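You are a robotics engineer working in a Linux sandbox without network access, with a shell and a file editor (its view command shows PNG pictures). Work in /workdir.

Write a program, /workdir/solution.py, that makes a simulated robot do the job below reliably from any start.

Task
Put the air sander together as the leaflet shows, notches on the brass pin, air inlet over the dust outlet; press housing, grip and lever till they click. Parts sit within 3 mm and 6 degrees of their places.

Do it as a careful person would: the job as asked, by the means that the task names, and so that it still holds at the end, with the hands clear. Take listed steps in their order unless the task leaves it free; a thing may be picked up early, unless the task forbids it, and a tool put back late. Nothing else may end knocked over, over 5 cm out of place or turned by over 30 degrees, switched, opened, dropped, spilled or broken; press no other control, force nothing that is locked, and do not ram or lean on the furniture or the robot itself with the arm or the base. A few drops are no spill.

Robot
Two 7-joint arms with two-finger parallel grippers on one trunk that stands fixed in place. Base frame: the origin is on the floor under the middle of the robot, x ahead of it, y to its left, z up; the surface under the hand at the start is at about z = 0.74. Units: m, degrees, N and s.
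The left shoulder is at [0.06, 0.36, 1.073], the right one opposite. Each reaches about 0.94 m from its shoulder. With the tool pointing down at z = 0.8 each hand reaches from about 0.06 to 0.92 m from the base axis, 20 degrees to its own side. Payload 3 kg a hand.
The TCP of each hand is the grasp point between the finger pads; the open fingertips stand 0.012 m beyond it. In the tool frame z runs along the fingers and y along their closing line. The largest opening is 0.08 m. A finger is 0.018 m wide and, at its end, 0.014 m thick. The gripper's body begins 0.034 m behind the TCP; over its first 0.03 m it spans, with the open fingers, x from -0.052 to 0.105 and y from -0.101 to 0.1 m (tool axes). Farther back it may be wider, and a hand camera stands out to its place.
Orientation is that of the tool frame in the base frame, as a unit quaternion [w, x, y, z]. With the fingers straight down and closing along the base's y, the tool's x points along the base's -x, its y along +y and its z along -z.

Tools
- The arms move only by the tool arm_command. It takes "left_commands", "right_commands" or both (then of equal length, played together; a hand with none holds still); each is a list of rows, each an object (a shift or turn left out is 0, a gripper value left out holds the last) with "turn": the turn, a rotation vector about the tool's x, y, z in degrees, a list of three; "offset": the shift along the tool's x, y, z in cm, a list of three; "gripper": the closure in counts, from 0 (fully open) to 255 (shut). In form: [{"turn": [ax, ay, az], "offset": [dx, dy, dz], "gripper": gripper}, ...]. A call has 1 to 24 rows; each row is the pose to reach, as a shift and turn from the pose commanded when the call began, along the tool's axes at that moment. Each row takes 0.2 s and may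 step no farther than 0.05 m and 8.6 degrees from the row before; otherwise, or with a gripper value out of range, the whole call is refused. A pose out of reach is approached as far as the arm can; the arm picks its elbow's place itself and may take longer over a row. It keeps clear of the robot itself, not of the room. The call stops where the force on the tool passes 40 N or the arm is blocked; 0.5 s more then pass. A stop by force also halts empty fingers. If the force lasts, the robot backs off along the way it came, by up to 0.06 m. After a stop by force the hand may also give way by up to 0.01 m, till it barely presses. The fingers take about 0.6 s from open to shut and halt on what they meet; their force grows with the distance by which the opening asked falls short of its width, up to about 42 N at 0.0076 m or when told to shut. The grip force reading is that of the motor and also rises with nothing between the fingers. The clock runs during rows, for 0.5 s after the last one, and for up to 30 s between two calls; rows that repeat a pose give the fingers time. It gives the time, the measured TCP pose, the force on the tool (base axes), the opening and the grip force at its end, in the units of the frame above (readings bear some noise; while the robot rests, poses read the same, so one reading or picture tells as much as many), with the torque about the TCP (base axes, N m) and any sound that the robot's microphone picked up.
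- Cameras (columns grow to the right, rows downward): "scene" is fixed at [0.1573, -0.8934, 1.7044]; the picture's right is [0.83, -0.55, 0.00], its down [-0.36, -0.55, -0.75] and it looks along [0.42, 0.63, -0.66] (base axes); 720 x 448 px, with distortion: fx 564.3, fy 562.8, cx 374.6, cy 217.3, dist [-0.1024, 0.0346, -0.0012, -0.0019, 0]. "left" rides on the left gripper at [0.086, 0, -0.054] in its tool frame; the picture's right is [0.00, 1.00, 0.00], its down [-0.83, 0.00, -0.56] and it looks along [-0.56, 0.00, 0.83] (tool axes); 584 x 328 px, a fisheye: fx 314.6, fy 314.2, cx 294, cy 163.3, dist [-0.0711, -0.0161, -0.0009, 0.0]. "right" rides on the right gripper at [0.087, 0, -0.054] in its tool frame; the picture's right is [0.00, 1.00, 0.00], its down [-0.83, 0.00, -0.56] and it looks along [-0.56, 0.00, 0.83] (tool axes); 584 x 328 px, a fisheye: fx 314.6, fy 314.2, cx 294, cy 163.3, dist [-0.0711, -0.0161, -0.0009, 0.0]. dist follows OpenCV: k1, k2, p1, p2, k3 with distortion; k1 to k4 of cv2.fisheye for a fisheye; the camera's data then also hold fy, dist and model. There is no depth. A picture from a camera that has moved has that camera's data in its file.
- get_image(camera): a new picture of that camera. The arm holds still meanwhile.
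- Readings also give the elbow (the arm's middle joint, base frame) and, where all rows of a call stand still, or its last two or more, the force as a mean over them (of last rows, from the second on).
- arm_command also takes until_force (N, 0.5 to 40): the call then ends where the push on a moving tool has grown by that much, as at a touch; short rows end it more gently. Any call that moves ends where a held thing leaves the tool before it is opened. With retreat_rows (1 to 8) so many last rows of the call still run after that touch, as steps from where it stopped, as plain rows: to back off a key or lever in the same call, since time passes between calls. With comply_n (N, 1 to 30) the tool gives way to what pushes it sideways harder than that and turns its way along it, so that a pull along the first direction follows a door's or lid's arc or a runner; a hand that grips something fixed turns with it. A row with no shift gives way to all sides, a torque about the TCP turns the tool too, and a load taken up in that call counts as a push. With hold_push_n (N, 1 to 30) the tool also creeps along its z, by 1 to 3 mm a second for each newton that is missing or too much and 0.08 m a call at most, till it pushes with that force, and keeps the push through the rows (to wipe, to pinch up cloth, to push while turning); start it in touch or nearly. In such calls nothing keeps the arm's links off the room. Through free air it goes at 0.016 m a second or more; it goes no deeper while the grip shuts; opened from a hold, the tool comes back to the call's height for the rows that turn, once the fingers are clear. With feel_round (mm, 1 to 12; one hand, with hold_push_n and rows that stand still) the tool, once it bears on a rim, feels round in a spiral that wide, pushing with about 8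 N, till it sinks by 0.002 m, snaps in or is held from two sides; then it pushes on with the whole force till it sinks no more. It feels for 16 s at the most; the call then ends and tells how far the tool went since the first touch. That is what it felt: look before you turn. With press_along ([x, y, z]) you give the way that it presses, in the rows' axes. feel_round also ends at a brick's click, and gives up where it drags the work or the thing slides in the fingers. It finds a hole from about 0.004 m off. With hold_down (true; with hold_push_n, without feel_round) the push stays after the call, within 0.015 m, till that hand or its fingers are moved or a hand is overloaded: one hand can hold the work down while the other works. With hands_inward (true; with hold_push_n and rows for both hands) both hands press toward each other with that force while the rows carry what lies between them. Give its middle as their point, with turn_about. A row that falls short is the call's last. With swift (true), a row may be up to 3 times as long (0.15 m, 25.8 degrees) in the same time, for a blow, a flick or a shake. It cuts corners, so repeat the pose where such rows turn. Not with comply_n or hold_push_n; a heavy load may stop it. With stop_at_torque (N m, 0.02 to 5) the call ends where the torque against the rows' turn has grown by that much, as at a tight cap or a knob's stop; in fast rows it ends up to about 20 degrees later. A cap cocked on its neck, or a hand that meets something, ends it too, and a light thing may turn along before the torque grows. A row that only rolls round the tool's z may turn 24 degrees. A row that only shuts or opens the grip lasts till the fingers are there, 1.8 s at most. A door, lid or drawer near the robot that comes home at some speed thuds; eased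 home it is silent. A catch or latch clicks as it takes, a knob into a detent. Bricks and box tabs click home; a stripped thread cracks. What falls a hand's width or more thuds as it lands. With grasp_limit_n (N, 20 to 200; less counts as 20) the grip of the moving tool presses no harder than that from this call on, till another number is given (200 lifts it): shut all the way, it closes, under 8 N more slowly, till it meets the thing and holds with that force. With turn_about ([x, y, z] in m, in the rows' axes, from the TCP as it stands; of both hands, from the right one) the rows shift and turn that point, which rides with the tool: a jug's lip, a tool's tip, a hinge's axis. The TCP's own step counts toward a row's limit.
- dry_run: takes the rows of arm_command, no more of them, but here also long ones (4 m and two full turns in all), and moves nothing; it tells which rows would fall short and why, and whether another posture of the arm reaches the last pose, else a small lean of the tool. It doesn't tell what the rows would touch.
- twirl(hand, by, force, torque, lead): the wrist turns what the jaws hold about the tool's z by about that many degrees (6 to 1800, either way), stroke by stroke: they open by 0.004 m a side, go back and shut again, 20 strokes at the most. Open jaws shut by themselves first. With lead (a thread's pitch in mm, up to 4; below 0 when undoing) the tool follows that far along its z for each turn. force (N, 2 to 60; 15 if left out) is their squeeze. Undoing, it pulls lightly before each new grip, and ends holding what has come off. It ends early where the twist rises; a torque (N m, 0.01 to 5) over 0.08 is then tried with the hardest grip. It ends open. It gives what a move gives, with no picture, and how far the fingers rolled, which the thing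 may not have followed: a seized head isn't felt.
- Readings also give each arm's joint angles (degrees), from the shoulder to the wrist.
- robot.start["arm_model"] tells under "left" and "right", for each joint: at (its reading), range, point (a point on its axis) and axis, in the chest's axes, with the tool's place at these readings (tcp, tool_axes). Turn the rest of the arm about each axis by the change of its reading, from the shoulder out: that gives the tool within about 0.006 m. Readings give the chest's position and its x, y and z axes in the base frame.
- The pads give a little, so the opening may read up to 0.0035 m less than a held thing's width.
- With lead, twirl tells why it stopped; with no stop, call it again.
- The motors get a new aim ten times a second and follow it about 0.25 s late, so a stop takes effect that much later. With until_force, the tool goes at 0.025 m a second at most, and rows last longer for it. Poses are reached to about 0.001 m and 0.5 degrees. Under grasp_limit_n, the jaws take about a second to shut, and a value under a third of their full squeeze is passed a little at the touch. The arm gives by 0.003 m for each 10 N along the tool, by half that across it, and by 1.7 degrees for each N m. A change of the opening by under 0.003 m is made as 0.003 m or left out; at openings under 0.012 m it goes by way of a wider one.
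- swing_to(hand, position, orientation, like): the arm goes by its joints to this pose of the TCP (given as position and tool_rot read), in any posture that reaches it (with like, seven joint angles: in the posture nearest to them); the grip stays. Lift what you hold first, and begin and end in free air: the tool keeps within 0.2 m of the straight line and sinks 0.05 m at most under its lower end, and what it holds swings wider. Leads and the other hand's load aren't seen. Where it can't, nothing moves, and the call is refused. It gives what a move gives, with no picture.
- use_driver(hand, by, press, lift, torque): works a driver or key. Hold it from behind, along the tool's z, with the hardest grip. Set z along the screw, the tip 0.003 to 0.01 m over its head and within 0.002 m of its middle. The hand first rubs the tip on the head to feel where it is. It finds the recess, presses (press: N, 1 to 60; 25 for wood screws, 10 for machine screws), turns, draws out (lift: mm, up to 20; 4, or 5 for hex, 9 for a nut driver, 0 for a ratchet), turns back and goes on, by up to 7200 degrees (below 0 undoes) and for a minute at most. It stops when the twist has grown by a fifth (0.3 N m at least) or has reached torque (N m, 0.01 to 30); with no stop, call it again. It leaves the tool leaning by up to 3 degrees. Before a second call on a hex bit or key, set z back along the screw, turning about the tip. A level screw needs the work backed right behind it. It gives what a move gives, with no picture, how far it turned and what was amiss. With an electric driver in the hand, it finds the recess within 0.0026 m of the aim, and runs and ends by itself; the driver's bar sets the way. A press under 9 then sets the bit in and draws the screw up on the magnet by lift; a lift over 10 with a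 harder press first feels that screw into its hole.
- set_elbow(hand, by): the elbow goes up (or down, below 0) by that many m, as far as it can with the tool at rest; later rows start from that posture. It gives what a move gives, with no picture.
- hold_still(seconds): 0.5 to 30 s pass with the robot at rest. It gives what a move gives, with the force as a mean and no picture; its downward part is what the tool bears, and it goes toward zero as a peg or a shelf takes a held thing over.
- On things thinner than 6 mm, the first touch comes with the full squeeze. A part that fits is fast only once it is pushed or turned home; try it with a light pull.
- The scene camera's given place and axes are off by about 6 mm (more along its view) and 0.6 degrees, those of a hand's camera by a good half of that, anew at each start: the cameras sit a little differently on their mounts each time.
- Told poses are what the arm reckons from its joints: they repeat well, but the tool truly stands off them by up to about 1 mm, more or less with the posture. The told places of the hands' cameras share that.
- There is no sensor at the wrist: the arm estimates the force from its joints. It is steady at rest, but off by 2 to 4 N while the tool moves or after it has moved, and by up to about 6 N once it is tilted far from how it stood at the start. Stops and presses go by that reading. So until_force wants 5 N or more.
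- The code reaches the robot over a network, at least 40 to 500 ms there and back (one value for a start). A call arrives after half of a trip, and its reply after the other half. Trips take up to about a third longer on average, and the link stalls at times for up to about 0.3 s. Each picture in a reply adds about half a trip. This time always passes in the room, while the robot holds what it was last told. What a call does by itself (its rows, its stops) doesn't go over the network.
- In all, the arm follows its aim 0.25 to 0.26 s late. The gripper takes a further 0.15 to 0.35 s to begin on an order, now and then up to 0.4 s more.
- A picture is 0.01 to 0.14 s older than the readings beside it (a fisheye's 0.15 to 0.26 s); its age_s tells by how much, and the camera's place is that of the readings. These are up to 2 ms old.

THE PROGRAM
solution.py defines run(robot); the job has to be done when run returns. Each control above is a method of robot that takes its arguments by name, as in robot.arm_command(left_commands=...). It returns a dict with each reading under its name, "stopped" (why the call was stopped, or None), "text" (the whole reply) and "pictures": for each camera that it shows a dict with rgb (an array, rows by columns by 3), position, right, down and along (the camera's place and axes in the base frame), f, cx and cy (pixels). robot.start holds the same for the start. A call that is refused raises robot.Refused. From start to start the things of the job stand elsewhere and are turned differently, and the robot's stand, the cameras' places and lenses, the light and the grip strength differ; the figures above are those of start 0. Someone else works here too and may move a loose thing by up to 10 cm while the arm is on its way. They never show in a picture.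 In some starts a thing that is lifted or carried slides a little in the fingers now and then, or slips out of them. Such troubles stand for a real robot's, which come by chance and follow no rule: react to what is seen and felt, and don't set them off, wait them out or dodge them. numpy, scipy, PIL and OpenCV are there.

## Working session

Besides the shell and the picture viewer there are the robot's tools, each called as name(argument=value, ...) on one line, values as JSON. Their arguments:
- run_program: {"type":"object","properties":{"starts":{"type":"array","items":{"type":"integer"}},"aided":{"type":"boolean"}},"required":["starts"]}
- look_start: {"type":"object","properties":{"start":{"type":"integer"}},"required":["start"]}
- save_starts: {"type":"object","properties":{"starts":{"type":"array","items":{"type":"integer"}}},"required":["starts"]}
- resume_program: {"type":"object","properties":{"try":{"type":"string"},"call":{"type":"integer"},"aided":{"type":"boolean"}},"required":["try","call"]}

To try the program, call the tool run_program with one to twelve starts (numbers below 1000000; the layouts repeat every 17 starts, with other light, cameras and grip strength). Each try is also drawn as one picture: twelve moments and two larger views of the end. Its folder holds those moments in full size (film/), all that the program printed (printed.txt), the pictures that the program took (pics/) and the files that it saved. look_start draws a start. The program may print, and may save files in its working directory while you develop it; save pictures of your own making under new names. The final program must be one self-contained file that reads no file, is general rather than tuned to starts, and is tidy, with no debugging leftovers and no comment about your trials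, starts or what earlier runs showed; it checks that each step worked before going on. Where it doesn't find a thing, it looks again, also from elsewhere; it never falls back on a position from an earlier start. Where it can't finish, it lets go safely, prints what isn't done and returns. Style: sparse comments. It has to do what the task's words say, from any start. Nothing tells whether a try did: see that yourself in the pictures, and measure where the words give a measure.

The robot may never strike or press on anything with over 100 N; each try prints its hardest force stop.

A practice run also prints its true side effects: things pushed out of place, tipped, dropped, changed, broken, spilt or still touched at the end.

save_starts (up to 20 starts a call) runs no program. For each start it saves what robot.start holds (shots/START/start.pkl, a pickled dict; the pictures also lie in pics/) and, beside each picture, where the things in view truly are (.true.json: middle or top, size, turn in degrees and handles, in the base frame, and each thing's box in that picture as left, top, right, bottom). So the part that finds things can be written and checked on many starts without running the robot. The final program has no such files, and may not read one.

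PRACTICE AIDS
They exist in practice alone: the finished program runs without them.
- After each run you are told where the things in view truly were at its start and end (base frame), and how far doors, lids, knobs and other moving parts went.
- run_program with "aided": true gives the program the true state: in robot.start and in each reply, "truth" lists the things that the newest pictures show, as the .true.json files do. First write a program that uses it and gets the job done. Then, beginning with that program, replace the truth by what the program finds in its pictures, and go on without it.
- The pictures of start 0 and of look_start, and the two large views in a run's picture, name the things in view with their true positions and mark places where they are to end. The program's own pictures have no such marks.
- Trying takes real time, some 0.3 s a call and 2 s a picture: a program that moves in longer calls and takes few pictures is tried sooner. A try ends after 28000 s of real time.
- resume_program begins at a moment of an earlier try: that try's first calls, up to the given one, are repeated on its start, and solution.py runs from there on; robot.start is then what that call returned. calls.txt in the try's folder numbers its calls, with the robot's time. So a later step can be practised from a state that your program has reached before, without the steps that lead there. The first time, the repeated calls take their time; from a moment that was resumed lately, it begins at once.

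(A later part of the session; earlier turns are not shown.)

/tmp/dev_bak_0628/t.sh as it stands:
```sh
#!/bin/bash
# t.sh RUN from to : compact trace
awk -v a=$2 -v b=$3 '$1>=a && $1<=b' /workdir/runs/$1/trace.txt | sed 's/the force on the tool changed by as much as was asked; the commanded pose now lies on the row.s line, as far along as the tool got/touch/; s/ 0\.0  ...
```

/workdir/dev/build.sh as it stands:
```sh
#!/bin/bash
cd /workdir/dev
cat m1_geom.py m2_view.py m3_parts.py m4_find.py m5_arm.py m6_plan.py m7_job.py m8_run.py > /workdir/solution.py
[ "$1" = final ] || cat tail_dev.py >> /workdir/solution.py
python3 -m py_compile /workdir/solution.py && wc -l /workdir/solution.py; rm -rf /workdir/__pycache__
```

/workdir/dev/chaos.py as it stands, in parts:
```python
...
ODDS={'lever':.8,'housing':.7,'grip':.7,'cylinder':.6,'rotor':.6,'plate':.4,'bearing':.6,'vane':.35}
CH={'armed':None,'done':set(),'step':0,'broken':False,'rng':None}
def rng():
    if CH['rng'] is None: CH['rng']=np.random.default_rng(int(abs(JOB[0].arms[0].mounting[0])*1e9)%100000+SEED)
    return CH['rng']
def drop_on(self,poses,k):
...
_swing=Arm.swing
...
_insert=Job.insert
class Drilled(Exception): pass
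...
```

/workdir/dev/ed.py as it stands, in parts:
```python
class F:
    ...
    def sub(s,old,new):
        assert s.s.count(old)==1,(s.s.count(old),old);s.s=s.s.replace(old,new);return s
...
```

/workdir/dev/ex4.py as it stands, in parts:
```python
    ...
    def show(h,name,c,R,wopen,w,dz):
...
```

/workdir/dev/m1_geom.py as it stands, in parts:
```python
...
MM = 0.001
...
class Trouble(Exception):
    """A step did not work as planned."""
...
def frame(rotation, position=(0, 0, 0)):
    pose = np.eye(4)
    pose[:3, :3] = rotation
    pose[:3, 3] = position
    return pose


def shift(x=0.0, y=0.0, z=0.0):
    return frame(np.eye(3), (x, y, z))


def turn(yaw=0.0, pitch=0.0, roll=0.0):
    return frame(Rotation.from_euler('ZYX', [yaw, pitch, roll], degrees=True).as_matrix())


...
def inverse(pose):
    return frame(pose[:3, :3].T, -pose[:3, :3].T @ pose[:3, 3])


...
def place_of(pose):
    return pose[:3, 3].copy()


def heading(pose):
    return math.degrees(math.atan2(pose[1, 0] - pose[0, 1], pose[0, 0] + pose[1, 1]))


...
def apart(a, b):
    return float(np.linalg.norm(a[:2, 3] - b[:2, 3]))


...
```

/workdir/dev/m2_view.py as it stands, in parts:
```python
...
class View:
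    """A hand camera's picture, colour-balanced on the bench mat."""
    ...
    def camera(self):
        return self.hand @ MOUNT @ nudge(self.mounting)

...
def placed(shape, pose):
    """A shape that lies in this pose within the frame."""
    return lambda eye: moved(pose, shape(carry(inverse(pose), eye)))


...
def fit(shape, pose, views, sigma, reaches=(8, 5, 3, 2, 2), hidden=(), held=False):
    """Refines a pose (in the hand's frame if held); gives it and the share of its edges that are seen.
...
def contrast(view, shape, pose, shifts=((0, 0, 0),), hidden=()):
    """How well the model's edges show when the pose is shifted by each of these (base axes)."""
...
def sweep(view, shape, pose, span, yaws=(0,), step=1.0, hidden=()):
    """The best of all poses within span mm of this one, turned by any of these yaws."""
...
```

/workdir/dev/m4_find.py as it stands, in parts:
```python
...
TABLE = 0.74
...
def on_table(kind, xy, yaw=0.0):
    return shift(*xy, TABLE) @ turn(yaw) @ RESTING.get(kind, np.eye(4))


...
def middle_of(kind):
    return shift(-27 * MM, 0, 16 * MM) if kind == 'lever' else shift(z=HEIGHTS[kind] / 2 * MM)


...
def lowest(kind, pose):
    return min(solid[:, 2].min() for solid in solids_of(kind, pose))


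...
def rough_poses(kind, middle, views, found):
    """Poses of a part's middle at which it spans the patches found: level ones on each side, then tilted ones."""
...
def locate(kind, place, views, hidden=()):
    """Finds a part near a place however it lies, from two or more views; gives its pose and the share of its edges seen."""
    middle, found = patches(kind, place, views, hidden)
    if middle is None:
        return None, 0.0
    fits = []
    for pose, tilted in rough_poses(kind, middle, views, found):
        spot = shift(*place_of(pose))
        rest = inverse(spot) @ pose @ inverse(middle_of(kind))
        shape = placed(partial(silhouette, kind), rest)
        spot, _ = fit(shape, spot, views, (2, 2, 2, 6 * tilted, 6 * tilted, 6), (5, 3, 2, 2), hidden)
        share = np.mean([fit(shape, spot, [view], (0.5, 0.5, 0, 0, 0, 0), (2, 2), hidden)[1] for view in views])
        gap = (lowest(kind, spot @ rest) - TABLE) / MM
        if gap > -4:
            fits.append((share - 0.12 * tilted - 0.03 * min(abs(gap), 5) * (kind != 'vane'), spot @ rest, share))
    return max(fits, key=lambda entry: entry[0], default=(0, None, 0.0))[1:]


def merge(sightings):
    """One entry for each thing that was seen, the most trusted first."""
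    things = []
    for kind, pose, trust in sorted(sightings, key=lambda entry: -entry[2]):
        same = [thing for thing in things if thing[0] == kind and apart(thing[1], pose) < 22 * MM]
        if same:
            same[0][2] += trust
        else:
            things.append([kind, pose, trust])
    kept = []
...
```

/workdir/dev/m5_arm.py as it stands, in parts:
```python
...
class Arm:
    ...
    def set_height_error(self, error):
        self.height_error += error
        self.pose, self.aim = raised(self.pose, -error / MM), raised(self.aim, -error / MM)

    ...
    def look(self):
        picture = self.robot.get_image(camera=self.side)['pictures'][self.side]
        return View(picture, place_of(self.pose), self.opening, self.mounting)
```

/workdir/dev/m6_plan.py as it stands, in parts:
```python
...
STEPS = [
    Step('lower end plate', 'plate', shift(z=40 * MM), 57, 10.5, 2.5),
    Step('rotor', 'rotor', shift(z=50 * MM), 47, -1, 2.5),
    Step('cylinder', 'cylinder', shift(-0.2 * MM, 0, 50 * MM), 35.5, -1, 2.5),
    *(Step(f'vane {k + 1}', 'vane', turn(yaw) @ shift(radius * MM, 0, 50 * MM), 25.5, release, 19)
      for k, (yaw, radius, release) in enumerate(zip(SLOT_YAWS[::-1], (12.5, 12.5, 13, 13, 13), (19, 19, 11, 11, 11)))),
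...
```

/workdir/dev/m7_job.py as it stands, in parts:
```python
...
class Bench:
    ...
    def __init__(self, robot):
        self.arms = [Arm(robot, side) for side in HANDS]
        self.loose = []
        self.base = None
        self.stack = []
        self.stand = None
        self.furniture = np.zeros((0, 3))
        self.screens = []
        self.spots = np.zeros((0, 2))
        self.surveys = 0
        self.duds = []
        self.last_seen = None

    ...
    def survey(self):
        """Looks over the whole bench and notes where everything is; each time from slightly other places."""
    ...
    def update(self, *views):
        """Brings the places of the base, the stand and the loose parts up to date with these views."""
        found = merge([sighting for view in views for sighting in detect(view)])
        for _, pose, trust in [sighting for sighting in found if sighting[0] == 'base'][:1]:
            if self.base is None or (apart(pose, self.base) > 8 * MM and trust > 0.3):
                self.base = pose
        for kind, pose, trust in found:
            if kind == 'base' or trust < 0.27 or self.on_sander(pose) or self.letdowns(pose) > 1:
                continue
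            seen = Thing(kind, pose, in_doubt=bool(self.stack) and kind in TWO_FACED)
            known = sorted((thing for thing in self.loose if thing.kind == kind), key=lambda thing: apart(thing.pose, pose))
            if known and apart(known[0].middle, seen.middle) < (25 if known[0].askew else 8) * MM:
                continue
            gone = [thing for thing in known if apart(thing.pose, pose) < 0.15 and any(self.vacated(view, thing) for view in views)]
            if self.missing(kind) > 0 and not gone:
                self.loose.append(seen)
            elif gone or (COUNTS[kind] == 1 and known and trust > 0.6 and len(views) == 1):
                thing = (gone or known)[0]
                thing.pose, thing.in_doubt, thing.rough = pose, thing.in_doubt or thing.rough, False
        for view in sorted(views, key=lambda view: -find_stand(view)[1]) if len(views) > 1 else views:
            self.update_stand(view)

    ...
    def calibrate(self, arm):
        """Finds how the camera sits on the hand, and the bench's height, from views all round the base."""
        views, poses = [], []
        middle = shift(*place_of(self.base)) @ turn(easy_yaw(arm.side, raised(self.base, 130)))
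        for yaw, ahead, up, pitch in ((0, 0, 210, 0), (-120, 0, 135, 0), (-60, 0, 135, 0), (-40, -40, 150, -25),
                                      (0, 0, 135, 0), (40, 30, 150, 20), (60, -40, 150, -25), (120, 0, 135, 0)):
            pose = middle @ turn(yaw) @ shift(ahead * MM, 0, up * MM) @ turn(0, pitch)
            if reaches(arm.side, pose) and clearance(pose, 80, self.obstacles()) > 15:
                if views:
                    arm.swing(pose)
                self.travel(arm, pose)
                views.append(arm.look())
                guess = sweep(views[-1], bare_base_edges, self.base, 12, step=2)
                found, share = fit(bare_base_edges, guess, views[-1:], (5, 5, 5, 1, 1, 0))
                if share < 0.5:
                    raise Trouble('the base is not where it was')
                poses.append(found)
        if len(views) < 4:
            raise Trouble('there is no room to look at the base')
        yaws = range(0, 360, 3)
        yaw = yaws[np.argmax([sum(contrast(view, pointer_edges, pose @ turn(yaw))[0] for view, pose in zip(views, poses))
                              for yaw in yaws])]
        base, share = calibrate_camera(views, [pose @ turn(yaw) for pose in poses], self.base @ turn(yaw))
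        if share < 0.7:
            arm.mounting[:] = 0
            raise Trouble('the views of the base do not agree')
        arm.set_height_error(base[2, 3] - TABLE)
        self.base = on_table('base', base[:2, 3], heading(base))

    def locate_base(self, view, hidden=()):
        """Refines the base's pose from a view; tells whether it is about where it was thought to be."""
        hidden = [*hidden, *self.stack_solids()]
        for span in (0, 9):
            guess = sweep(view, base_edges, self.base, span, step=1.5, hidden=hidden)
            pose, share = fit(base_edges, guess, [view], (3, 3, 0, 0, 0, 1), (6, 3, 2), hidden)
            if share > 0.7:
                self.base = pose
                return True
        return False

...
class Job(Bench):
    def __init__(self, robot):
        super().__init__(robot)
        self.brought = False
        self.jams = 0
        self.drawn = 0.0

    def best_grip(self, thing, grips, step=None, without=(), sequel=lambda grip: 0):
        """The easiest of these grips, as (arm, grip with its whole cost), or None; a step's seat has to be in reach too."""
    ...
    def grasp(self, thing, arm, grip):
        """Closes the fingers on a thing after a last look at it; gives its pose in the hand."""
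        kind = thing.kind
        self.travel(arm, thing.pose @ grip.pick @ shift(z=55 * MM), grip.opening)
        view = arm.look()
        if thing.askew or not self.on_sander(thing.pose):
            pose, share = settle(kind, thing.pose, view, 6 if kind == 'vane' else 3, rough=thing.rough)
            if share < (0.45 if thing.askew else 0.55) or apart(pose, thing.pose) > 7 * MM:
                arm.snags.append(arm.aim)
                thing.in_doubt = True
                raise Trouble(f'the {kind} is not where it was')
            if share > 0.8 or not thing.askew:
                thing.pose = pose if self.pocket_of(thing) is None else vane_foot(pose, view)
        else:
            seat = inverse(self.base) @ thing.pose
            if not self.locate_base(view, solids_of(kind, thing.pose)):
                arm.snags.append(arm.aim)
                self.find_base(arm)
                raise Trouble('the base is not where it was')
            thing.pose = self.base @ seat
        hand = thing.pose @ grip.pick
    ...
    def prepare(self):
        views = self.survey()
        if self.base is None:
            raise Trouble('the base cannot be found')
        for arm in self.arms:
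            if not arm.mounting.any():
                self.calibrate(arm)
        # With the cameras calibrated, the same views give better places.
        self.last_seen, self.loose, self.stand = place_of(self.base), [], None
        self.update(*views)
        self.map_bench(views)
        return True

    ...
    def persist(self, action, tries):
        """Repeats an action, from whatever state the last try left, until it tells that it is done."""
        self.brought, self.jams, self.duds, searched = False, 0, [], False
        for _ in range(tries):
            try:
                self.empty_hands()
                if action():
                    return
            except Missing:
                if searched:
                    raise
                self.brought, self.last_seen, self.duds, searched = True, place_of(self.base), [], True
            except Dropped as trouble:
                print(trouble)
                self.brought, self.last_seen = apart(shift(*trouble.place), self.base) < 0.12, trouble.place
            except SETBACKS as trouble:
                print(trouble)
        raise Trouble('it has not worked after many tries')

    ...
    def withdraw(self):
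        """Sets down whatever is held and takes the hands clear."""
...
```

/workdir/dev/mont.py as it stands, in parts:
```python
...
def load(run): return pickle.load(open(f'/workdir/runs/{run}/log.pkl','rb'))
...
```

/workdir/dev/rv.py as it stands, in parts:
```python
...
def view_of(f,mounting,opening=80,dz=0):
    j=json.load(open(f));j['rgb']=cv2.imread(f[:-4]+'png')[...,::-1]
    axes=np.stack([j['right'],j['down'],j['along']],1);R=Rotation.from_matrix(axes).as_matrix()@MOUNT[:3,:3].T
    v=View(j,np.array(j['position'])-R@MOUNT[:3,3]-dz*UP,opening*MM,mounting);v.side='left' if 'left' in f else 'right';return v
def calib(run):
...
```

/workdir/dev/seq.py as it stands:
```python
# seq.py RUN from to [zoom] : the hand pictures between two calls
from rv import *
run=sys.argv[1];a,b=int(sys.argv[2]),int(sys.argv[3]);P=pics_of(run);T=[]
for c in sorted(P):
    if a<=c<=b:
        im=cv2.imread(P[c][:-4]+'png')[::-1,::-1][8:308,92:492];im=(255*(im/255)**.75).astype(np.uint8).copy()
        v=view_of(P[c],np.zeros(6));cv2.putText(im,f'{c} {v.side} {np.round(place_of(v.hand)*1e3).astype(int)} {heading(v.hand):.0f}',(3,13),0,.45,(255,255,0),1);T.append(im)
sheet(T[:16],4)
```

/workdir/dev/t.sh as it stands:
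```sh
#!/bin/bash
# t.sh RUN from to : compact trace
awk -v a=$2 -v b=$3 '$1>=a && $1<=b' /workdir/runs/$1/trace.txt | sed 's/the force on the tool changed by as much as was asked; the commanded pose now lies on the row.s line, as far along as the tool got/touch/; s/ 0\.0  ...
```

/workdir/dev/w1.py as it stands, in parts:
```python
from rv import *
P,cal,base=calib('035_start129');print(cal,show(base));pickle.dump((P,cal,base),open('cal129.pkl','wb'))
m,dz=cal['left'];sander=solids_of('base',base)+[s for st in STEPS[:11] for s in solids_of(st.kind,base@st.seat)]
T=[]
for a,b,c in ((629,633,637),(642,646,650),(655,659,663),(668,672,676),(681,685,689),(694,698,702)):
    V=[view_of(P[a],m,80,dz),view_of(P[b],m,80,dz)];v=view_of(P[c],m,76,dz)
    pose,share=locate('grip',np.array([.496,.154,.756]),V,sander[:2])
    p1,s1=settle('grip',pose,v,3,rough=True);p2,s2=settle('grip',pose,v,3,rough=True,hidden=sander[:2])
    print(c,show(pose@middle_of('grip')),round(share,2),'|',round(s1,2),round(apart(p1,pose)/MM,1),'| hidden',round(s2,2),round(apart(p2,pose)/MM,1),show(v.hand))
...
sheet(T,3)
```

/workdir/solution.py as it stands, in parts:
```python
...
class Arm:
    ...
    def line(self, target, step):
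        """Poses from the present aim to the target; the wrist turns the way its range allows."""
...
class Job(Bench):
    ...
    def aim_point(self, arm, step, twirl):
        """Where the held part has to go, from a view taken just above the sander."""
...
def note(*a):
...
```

View /workdir/dev/a.png

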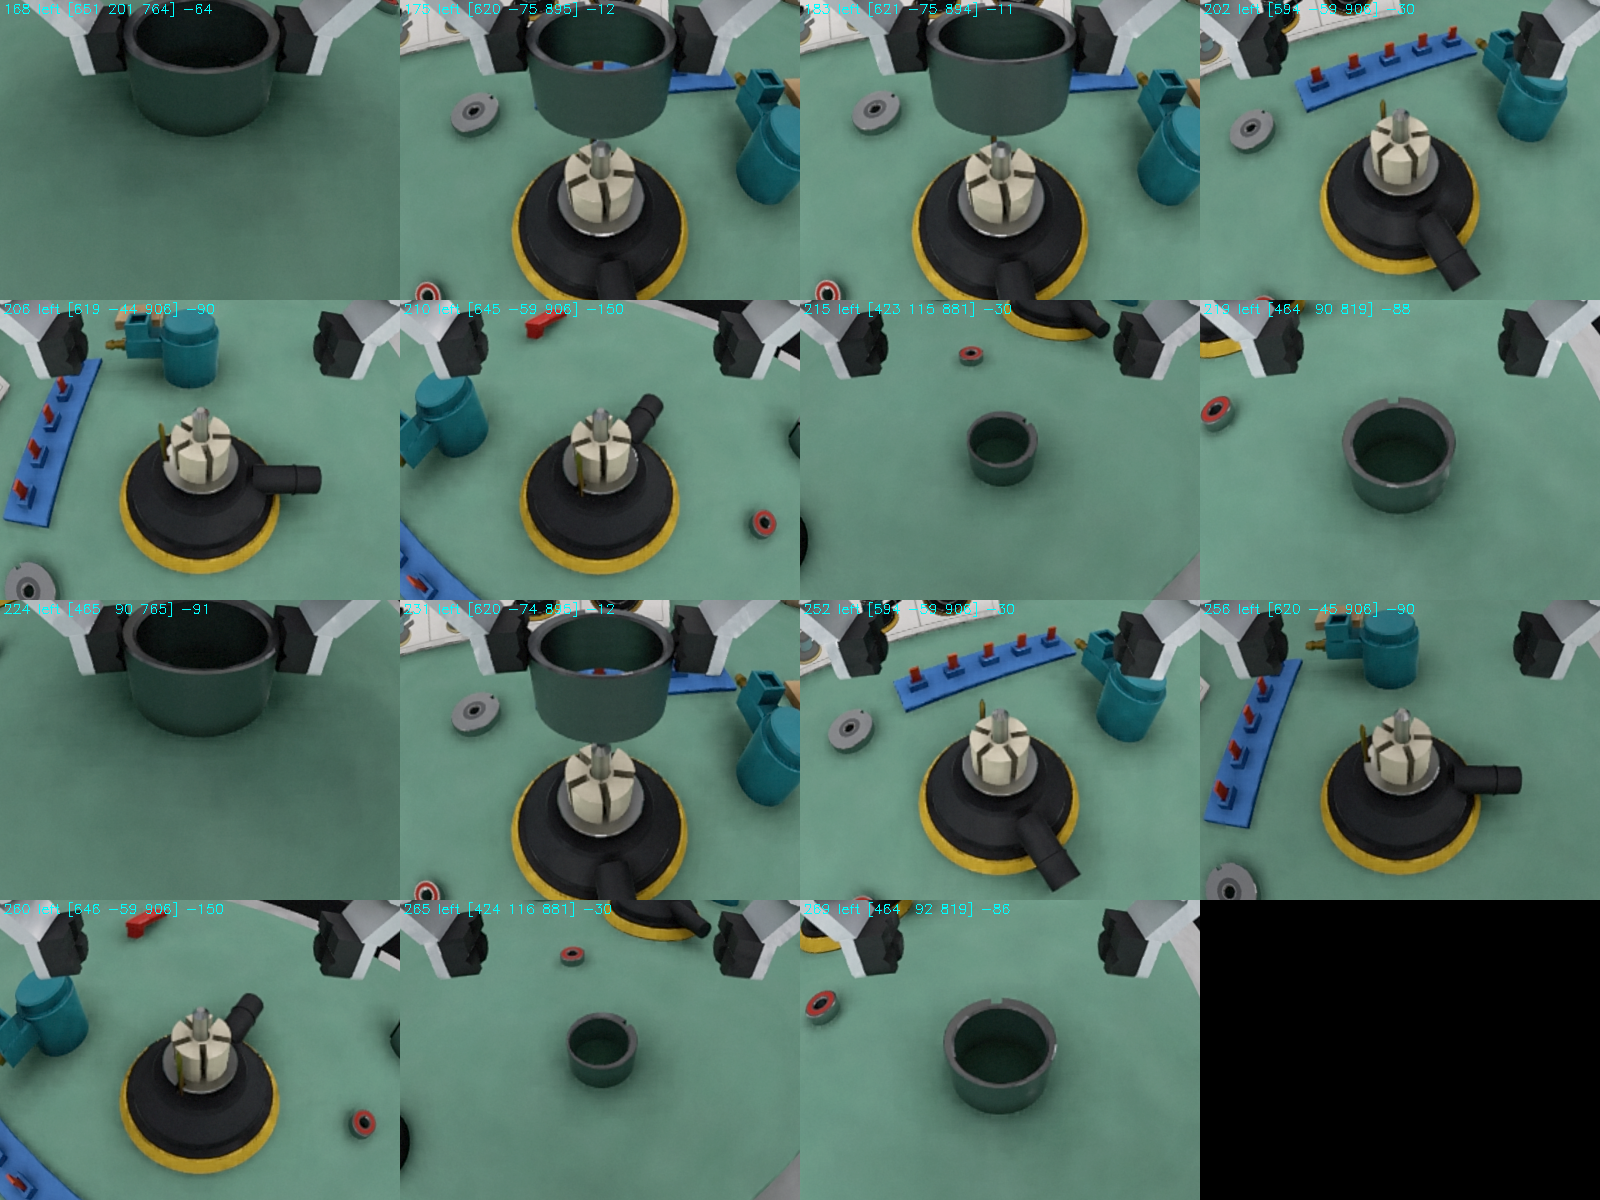

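```bash
cd /workdir/dev; python3 seq.py 035_start131 470 590; python3 - <<'E'
from rv import *
P,cal,base=calib('035_start131');print(show(base))
last=base
for c in sorted(P):
    if c<100: continue
    s='left' if 'left' in P[c] else 'right';v=view_of(P[c],cal[s][0],80,cal[s][1])
    if apart(v.hand,last)>.06 or v.hand[2,3]>.95: continue
    g=sweep(v,base_edges,last,9,step=1.5);p,sh=fit(base_edges,g,[v],(3,3,0,0,0,1),(6,3,2))
    if sh>.7:
        if apart(p,last)>1.2*MM: print(c,show(p),round(sh,2))
        last=p
E
```

```text
[618.90 -76.03 740.00 | 178.2 0.0 0.0]
134 [619.63 -74.40 740.00 | 178.2 0.0 0.0] 1.0
294 [620.84 -73.59 740.00 | 178.5 0.0 0.0] 0.92
320 [620.06 -75.54 740.00 | 176.8 0.0 0.0] 1.0
452 [617.31 -72.22 740.00 | 176.2 0.0 0.0] 0.97
513 [615.79 -66.71 740.00 | 178.7 0.0 0.0] 1.0
612 [614.99 -68.19 740.00 | 178.9 0.0 0.0] 1.0
783 [615.99 -66.33 740.00 | 178.8 0.0 0.0] 0.92
823 [615.22 -68.45 740.00 | 178.8 0.0 0.0] 1.0
```

View /workdir/dev/a.png

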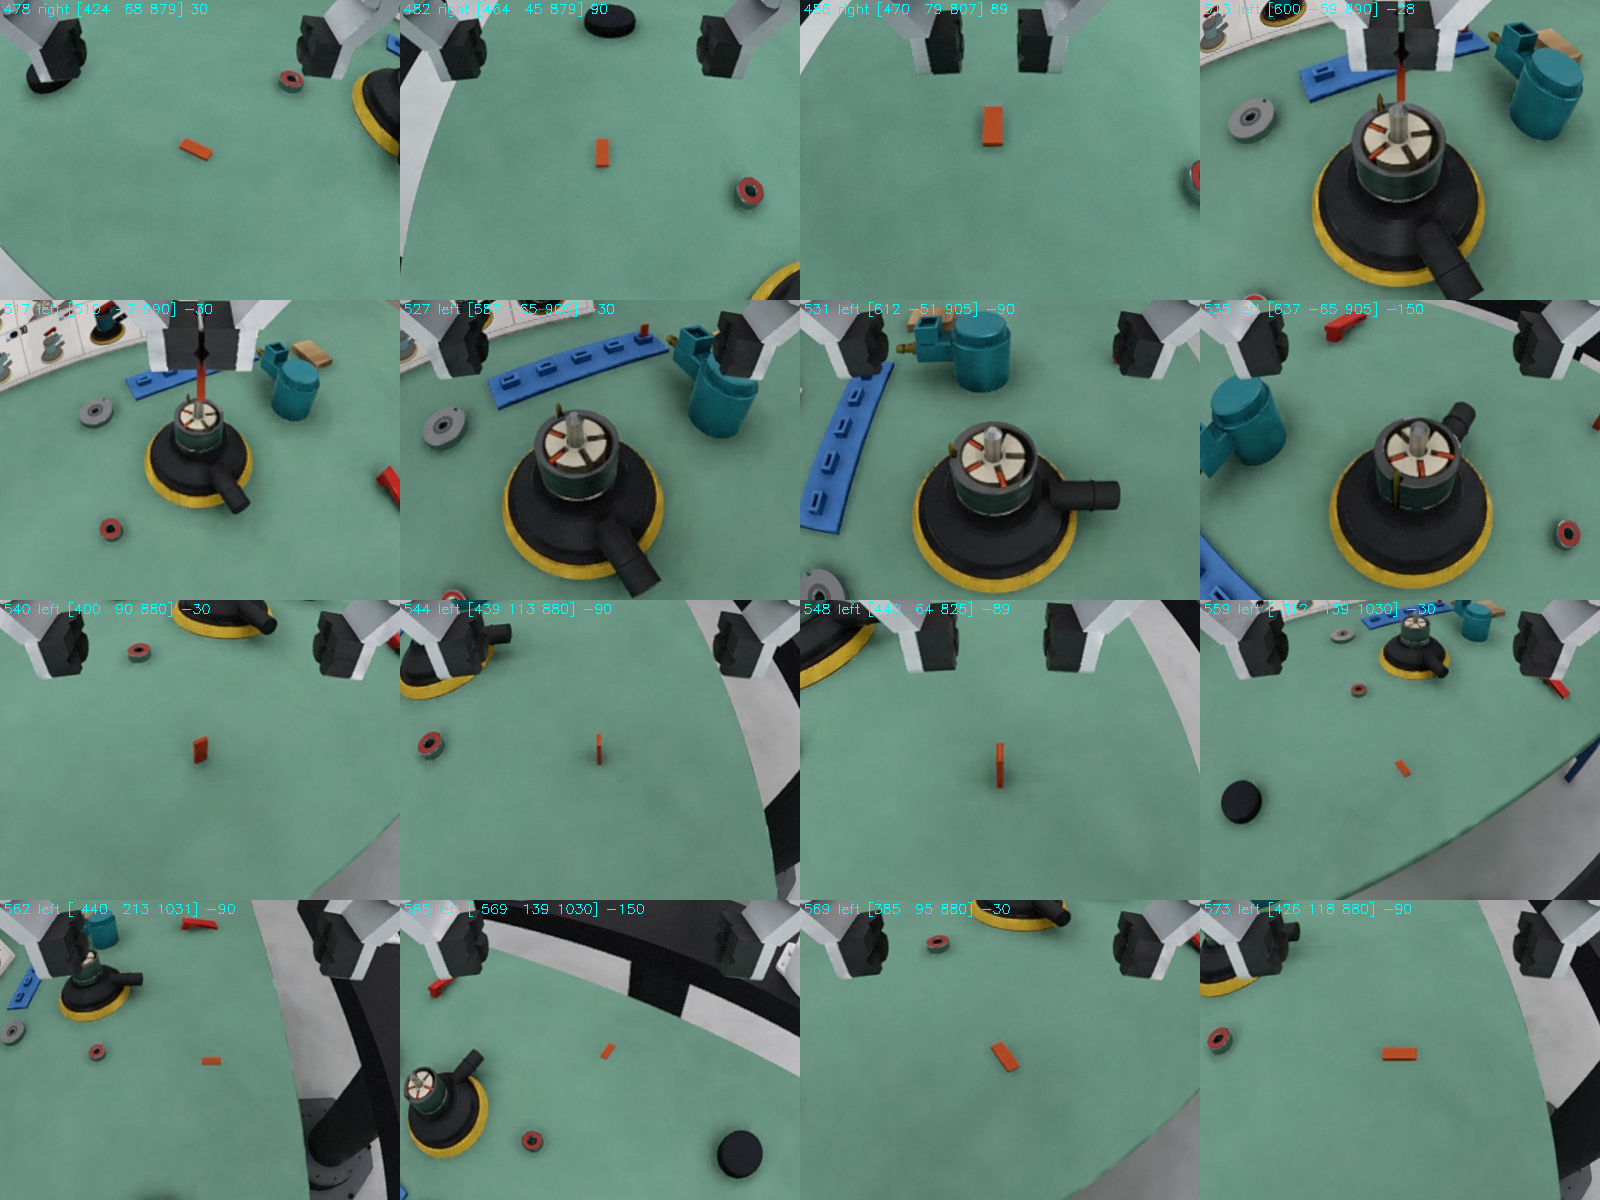

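```bash
cd /workdir/dev; cat chaos.py chaos.sh; cat ed.py
```

```text
# ---- drop tests: the fingers are opened on purpose on the way
ODDS={'lever':.8,'housing':.7,'grip':.7,'cylinder':.6,'rotor':.6,'plate':.4,'bearing':.6,'vane':.35}
CH={'armed':None,'done':set(),'step':0,'broken':False,'rng':None}
def rng():
    if CH['rng'] is None: CH['rng']=np.random.default_rng(int(abs(JOB[0].arms[0].mounting[0])*1e9)%100000+SEED)
    return CH['rng']
def drop_on(self,poses,k):
    load=self.load;self.load=None;rows=[];poses=poses[:k+3]
    for i,pose in enumerate(poses):
        step=DOWN@inverse(self.aim)@pose@DOWN
        rows.append({'offset':(100*place_of(step)).tolist(),'turn':Rotation.from_matrix(step[:3,:3]).as_rotvec(degrees=True).tolist()})
        if i>=k-1: rows[-1]['gripper']=int(255*(1-min(80,load.width+14)/80))
    self.took(self.robot.arm_command(**{self.side+'_commands':rows}),poses[-1])
    self.set_opening(min(80,load.width+14))
    note('CHAOS drop',load.kind,show(self.pose));print('test drop:',load.kind,round((self.pose[2,3]-TABLE)*1e3))
    raise Dropped(load.kind,place_of(self.pose))
_swing=Arm.swing
def swing(self,target):
    if self.load and CH['armed'] and 'aim_point' in DEPTH and apart(self.aim,target)>.03:
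        CH['armed']=None;poses=self.line(target,25);k=int(rng().random()**1.3*len(poses)*.9);a=max(0,k-3)
        if a: _swing(self,poses[a-1])
        drop_on(self,poses[a:],k-a)
    _swing(self,target)
Arm.swing=swing
_insert=Job.insert
class Drilled(Exception): pass
def insert(self,arm,step,twirl):
    CH['armed']=None
    if CH['step'] not in CH['done']:
        CH['done'].add(CH['step'])
        if CH['broken'] or rng().random()<ODDS[step.kind]:
            if rng().random()<.5:
                h=rng().uniform(65,190);target=raised(arm.aim,max(5,h-(arm.aim[2,3]-TABLE)/MM))@turn(0,*rng().uniform(-8,8,2)*(h>100))
                poses=arm.line(target,15);drop_on(arm,poses,len(poses)-1)
            CH['armed']=True
            if CH['broken']: self.aim_point(arm,step,twirl)
    if CH['broken']: raise Drilled()
    _insert(self,arm,step,twirl)
Job.insert=insert
def work(self):
    self.persist(self.prepare,4);failed=[]
    for n,step in enumerate(STEPS):
        CH['step']=n
        if CH['broken'] and step.kind in('plate','vane'): continue
        try: self.persist(partial(self.advance,step),20)
        except Drilled: note('DRILLED',step.name)
        except Trouble as t:
            print('FAILED',step.name,t);note('FAILED',step.name,t)
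            with suppress(Trouble): self.empty_hands()
            if step.kind=='vane': self.stack.append((step.kind,step.seat))
            else:
                CH['broken']=True;Job.examine=lambda self,step: None
    self.stack=STEPS
    self.stack=[(s.kind,s.seat) for s in STEPS] if not any(a.load for a in self.arms) else [(s.kind,s.seat) for s in STEPS[:-1]]
Job.work=work
#!/bin/bash
cd /workdir/dev; ./build.sh; echo "SEED=$1" >> /workdir/solution.py; cat chaos.py >> /workdir/solution.py; [ -n "$2" ] && echo "ODDS.update($2)" >> /workdir/solution.py; python3 -m py_compile /workdir/solution.py; rm -rf /workdir/__pycache__
class F:
    def __init__(s,name): s.name=name;s.s=open(name).read()
    def rep(s,a,b,new):
        i=s.s.index(a);j=s.s.index(b,i+1) if b else len(s.s);s.s=s.s[:i]+new+s.s[j:];return s
    def sub(s,old,new):
        assert s.s.count(old)==1,(s.s.count(old),old);s.s=s.s.replace(old,new);return s
    def __enter__(s): return s
    def __exit__(s,t,*a):
        if t is None: open(s.name,'w').write(s.s)
```

```bash
cd /workdir/dev; python3 - <<'E'
from ed import F
with F('m4_find.py') as f:
    f.sub("""    fits = []
    for pose, tilted in rough_poses(kind, middle, views, found):
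        spot = shift(*place_of(pose))
        rest = inverse(spot) @ pose @ inverse(middle_of(kind))
        shape = placed(partial(silhouette, kind), rest)
        spot, _ = fit(shape, spot, views, (2, 2, 2, 6 * tilted, 6 * tilted, 6), (5, 3, 2, 2), hidden)
        share = np.mean([fit(shape, spot, [view], (0.5, 0.5, 0, 0, 0, 0), (2, 2), hidden)[1] for view in views])
        gap = (lowest(kind, spot @ rest) - TABLE) / MM
        if gap > -4:
            fits.append((share - 0.12 * tilted - 0.03 * min(abs(gap), 5) * (kind != 'vane'), spot @ rest, share))
    return max(fits, key=lambda entry: entry[0], default=(0, None, 0.0))[1:]
""","""    fits = []

    def try_out(pose, tilted):
        spot = shift(*place_of(pose))
        rest = inverse(spot) @ pose @ inverse(middle_of(kind))
        shape = placed(partial(silhouette, kind), rest)
        spot, _ = fit(shape, spot, views, (2, 2, 2, 6 * tilted, 6 * tilted, 6), (5, 3, 2, 2), hidden)
        share = np.mean([fit(shape, spot, [view], (0.5, 0.5, 0, 0, 0, 0), (2, 2), hidden)[1] for view in views])
        gap = (lowest(kind, spot @ rest) - TABLE) / MM
        if gap > -4:
            fits.append((share - 0.12 * tilted - 0.03 * min(abs(gap), 5) * (kind != 'vane'), spot @ rest, share))
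            fits.sort(key=lambda entry: -entry[0])

    for guess in rough_poses(kind, middle, views, found):
        try_out(*guess)
    # Where nothing fits well, the part may lean on something.
    if fits and fits[0][0] < 0.85:
        for (_, pose, _), yaw in itertools.product(fits[:2], range(0, 360, 60)):
            pose = pose @ middle_of(kind)
            try_out(frame((turn(yaw, 16) @ turn(-yaw) @ pose)[:3, :3], place_of(pose)), True)
    return fits[0][1:] if fits else (None, 0.0)
""")
E
time python3 w1.py
```

```text
{'left': (array([ 0.  ,  0.  ,  0.01, -0.01,  0.  , -0.  ]), np.float64(0.00012033052786553089)), 'right': (array([ 0.,  0.,  0., -0.,  0.,  0.]), np.float64(-0.0005339946507927351))} [484.33 78.39 740.00 | -162.8 0.0 0.0]
637 [495.84 155.37 759.41 | -119.9 -18.9 5.2] 1.0 | 0.59 1.0 | hidden 0.98 0.4 [501.51 177.80 807.49 | -103.9 -23.9 -0.4]
650 [495.73 155.24 759.17 | -27.6 -4.8 -18.7] 1.0 | 0.59 1.1 | hidden 0.96 0.3 [499.28 177.54 807.66 | -98.8 -23.9 -0.0]
663 [495.41 154.11 755.47 | -119.7 -18.7 -173.2] 1.0 | 0.62 0.7 | hidden 1.0 0.5 [498.62 177.84 803.79 | -96.3 -24.0 -0.1]
676 [495.74 155.13 758.67 | -30.2 -7.6 -17.4] 1.0 | 0.53 1.2 | hidden 0.96 0.2 [500.84 177.25 803.72 | -102.7 -23.9 -0.1]
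689 [495.25 154.07 755.62 | 152.0 6.9 -160.9] 1.0 | 0.62 0.9 | hidden 1.0 0.9 [499.79 177.66 803.73 | -99.5 -24.2 -0.0]
702 [495.85 155.42 759.09 | -130.2 -17.2 8.6] 1.0 | 0.54 1.3 | hidden 1.0 0.4 [499.46 178.04 803.30 | -99.7 -24.1 -0.0]
real	0m12.835s
user	0m12.900s
sys	0m0.133s
```

```bash
cd /workdir/dev; python3 - <<'E'
from ed import F
with F('m7_job.py') as f:
    f.sub("""        self.base = None
        self.stack = []
""","""        self.base = None
        self.base_in_doubt = False
        self.stack = []
""")
    f.sub("""            if self.base is None or (apart(pose, self.base) > 8 * MM and trust > 0.3):
                self.base = pose
""","""            if self.base is None:
                self.base = pose
            elif apart(pose, self.base) > 8 * MM and trust > 0.3:
                self.base, self.base_in_doubt = frame(self.base[:3, :3], place_of(pose)), True
""")
    f.sub("""        self.base = on_table('base', base[:2, 3], heading(base))
""","""        self.base, self.base_in_doubt = on_table('base', base[:2, 3], heading(base)), False
""")
    f.sub("""            if share > 0.7:
                self.base = pose
                return True
""","""            # Only the dust outlet tells how a base that has moved is turned.
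            if share > 0.7 and (not self.base_in_doubt or contrast(view, outlet_edges, pose, hidden=hidden)[0] > 0.6):
                self.base, self.base_in_doubt = pose, False
                return True
""")
    f.sub("""                self.base = pose
                if self.locate_base(view, hidden) and contrast(view, outlet_edges, self.base, hidden=hidden)[0] > 0.6:
                    return
""","""                self.base, self.base_in_doubt = pose, True
                if self.locate_base(view, hidden):
                    return
""")
    f.sub("""        self.jams = 0
        self.drawn = 0.0
""","""        self.jams = 0
        self.disputes = []
        self.drawn = 0.0
""")
    f.sub("""                arm.snags.append(arm.aim)
                thing.in_doubt = True
                raise Trouble(f'the {kind} is not where it was')
            if share > 0.8 or not thing.askew:
""","""                # A place that fresh looks from two sides keep showing outweighs this one look.
                self.disputes.append(thing.middle)
                if sum(apart(thing.middle, old) < 5 * MM for old in self.disputes) < 3:
                    arm.snags.append(arm.aim)
                    thing.in_doubt = True
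                    raise Trouble(f'the {kind} is not where it was')
            elif share > 0.8 or not thing.askew:
""")
    f.sub("""        self.brought, self.jams, self.duds, searched = False, 0, [], False
""","""        self.brought, self.jams, self.duds, self.disputes, searched = False, 0, [], [], False
""")
E
cat > ex129.py <<'E'

def run(robot):
    import pickle
    P,cal,base=pickle.load(open('/workdir/dev/cal129.pkl','rb'))
    job=Job(robot);robot.n=CALL
    for arm in job.arms:
        pic=robot.get_image(camera=arm.side)['pictures'][arm.side];v=View(pic,place_of(arm.pose),arm.opening,np.zeros(6))
        off=v.camera[:3,:3].T@(np.array(pic['position'])-place_of(v.camera))
        arm.mounting[:]=cal[arm.side][0];arm.mounting[:3]+=off;arm.set_height_error(cal[arm.side][1])
    job.base=base;job.stack=[(s.kind,s.seat) for s in STEPS[:11]]
    job.survey();job.last_seen=place_of(base)
    try:
        for step in STEPS[11:]: job.persist(partial(job.advance,step),20)
    except Trouble as t: print(t)
    job.withdraw();print(len(job.stack))
E
{ cat m1_geom.py m2_view.py m3_parts.py m4_find.py m5_arm.py m6_plan.py m7_job.py; echo "CALL=637"; cat ex129.py tail_dev.py; } > ../solution.py; python3 -m py_compile ../solution.py; rm -rf ../__pycache__
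```

```text
(no output)
```

resume_program(try="035_start129", call=633, aided=true)

```text
start 129: the program ran to its end; ended at 1411 s after 205 calls; force stops 0; side effects: none; picture: runs/037_start129/film.png
truly, at the start (base frame, m): sander base middle [0.474, 0.074, 0.788], turned -162.0 degrees; end plate middle [0.522, 0.234, 0.745], turned 128.0 degrees; end plate middle [0.634, 0.303, 0.745], turned 8.0 degrees; motor cylinder middle [0.72, 0.318, 0.753], turned -93.0 degrees; slotted rotor middle [0.395, 0.372, 0.753], turned 9.0 degrees; rotor vane middle [0.679, -0.029, 0.759], turned -85.0 degrees; rotor vane middle [0.683, -0.068, 0.759], turned -85.0 degrees; rotor vane middle [0.687, -0.108, 0.759], turned -85.0 degrees; rotor vane middle [0.69, -0.148, 0.759], turned -85.0 degrees; rotor vane middle [0.694, -0.188, 0.759], turned -85.0 degrees; ball bearing middle [0.675, 0.401, 0.744], turned -149.0 degrees; sander housing middle [0.682, 0.099, 0.774], turned -100.0 degrees; palm grip middle [0.55, 0.425, 0.749], turned 107.0 degrees; throttle lever middle [0.669, -0.279, 0.746], turned 80.0 degrees; lever rest middle [0.6, -0.235, 0.747], turned -90.0 degrees; vane stand middle [0.687, -0.108, 0.747], turned -85.0 degrees
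truly, at the end (base frame, m): sander base middle [0.475, 0.075, 0.788], turned -162.0 degrees; sander housing middle [0.459, 0.069, 0.814], turned -162.0 degrees; palm grip middle [0.486, 0.078, 0.842], turned 51.0 degrees; throttle lever middle [0.465, 0.071, 0.852], turned -162.0 degrees
13
calls 842 clock 1411.0
```

```bash
cd /workdir/dev; ./t.sh 037_start129 637 850 150 | grep -v " fit \|lower" | head -70
```

```text
 639 > survey 
 670 = survey -> <6>
 670 > advance palm grip
 670 > inspect grip[499.82 152.10 740.00 | 0.0]
 678 > relocate grip[499.82 152.10 740.00 | 0.0] (view674 view678)
 678 locate grip -> ([495.46 152.54 750.04 | 31.6 11.3 -13.7] 1.00)
 678 = relocate -> True
 678 > pick grip[495.46 152.54 748.64 | 31.6 11.3 -13.7] left Grip([0.24 0.24 9.98 | -135.0 -6.4 -0.0] w54/76 c2.7 0)
 682 settle grip -> ([495.51 152.59 749.88 | 31.6 11.3 -13.7] 0.47)
 692 > put_aside left
 699 > advance palm grip
 699 > inspect grip[487.84 308.14 740.00 | 90.2]
 708 > relocate grip[487.84 308.14 740.00 | 90.2] (view704 view708)
 708 locate grip -> ([488.27 306.96 757.49 | -130.8 0.0 180.0] 1.00)
 708 = relocate -> True
 708 > pick grip[488.27 306.96 758.00 | -130.8 0.0 180.0] left Grip([-0.00 0.00 4.00 | -75.0 0.0 180.0] w54/76 c2.5 0)
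 712 settle grip -> ([488.10 307.86 758.83 | -130.8 0.0 180.0] 1.00)
 718 > hand_over left palm grip
 737 = hand_over -> (right Grip([0.00 0.00 14.00 | -120.0] w54/76 c0.5 0))
 737 > put_aside right
 749 > advance palm grip
 749 > inspect grip[464.00 -148.00 740.00 | -150.0]
 758 > relocate grip[464.00 -148.00 740.00 | -150.0] (view754 view758)
 758 locate grip -> ([463.76 -146.11 738.40 | -140.3] 0.99)
 758 = relocate -> True
 758 settle grip -> ([462.94 -147.41 740.00 | -140.3] 1.00)
 758 > pick grip[462.94 -147.41 740.00 | -140.3] right Grip([0.00 0.00 15.00 | -140.0] w54/80 c0.0 0)
 762 settle grip -> ([463.25 -147.09 740.00 | -140.3] 0.97)
 769 > insert right palm grip 0
 775 = aim_point -> [484.43 77.22 833.00 | -162.2]
 783 > advance palm grip
 783 > examine palm grip
 784 = examine -> [483.53 77.07 835.16 | -162.2 0.0 -0.1]
 784 > press palm grip
 788 ! stopped in row 16 (right hand): touch heard: snap
 789 > advance lever
 789 > inspect lever[671.75 -250.07 742.20 | 79.5 -14.0 0.0]
 799 > relocate lever[671.75 -250.07 742.20 | 79.5 -14.0 0.0] (view795 view799)
 799 locate lever -> ([673.82 -250.31 740.81 | 79.1 -14.0 0.0] 0.95)
 799 = relocate -> True
 799 settle lever -> ([673.63 -250.75 741.72 | 79.1 -14.0 0.0] 0.99)
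 799 > pick lever[673.63 -250.75 741.72 | 79.1 -14.0 0.0] right Grip([-4.00 0.00 24.50 | 0.0] w20/42 c10.5 0)
 803 settle lever -> ([673.19 -249.48 741.72 | 79.1 -14.0 0.0] 0.95)
 809 > insert right lever 0
 816 = aim_point -> [440.14 61.50 840.50 | -162.0]
 823 > advance lever
 823 > examine lever
 831 = examine -> [438.13 60.55 843.91 | -165.0 -0.1 -0.1]
 831 > press lever
 836 ! stopped in row 15 (right hand): touch heard: snap
 837 > withdraw 
```

```bash
cd /workdir/dev; cat > near.py <<'E'

def swing(self,target):
    if self.load and CH['armed'] and 'aim_point' in DEPTH and apart(self.aim,target)>.03:
        CH['armed']=None;poses=self.line(target,10);r=rng().uniform(.05,.1)
        k=next((i for i,p in enumerate(poses) if apart(p,JOB[0].base)<r),len(poses)-1);k=max(0,k-3);a=max(0,k-3)
        if a: _swing(self,poses[a-1])
        drop_on(self,poses[a:],k-a)
    _swing(self,target)
Arm.swing=swing
def insert(self,arm,step,twirl):
    CH['armed']=None
    if CH['step'] not in CH['done']:
        CH['done'].add(CH['step'])
        if CH['broken'] or rng().random()<ODDS[step.kind]:
            CH['armed']=True
            if CH['broken']: self.aim_point(arm,step,twirl)
        elif rng().random()<.5:
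            self.base=self.base@shift(*rng().uniform(-.02,.02,2));self.base_in_doubt=True;note('CHAOS doubt')
    if CH['broken']: raise Drilled()
    _insert(self,arm,step,twirl)
Job.insert=insert
E
./chaos.sh 41 "dict(lever=.7,housing=.5,grip=.9,cylinder=.6,rotor=.6,plate=.5,bearing=.5,vane=.25)"; cat near.py >> ../solution.py; python3 -m py_compile ../solution.py; rm -rf ../__pycache__
```

```text
2400 /workdir/solution.py
```

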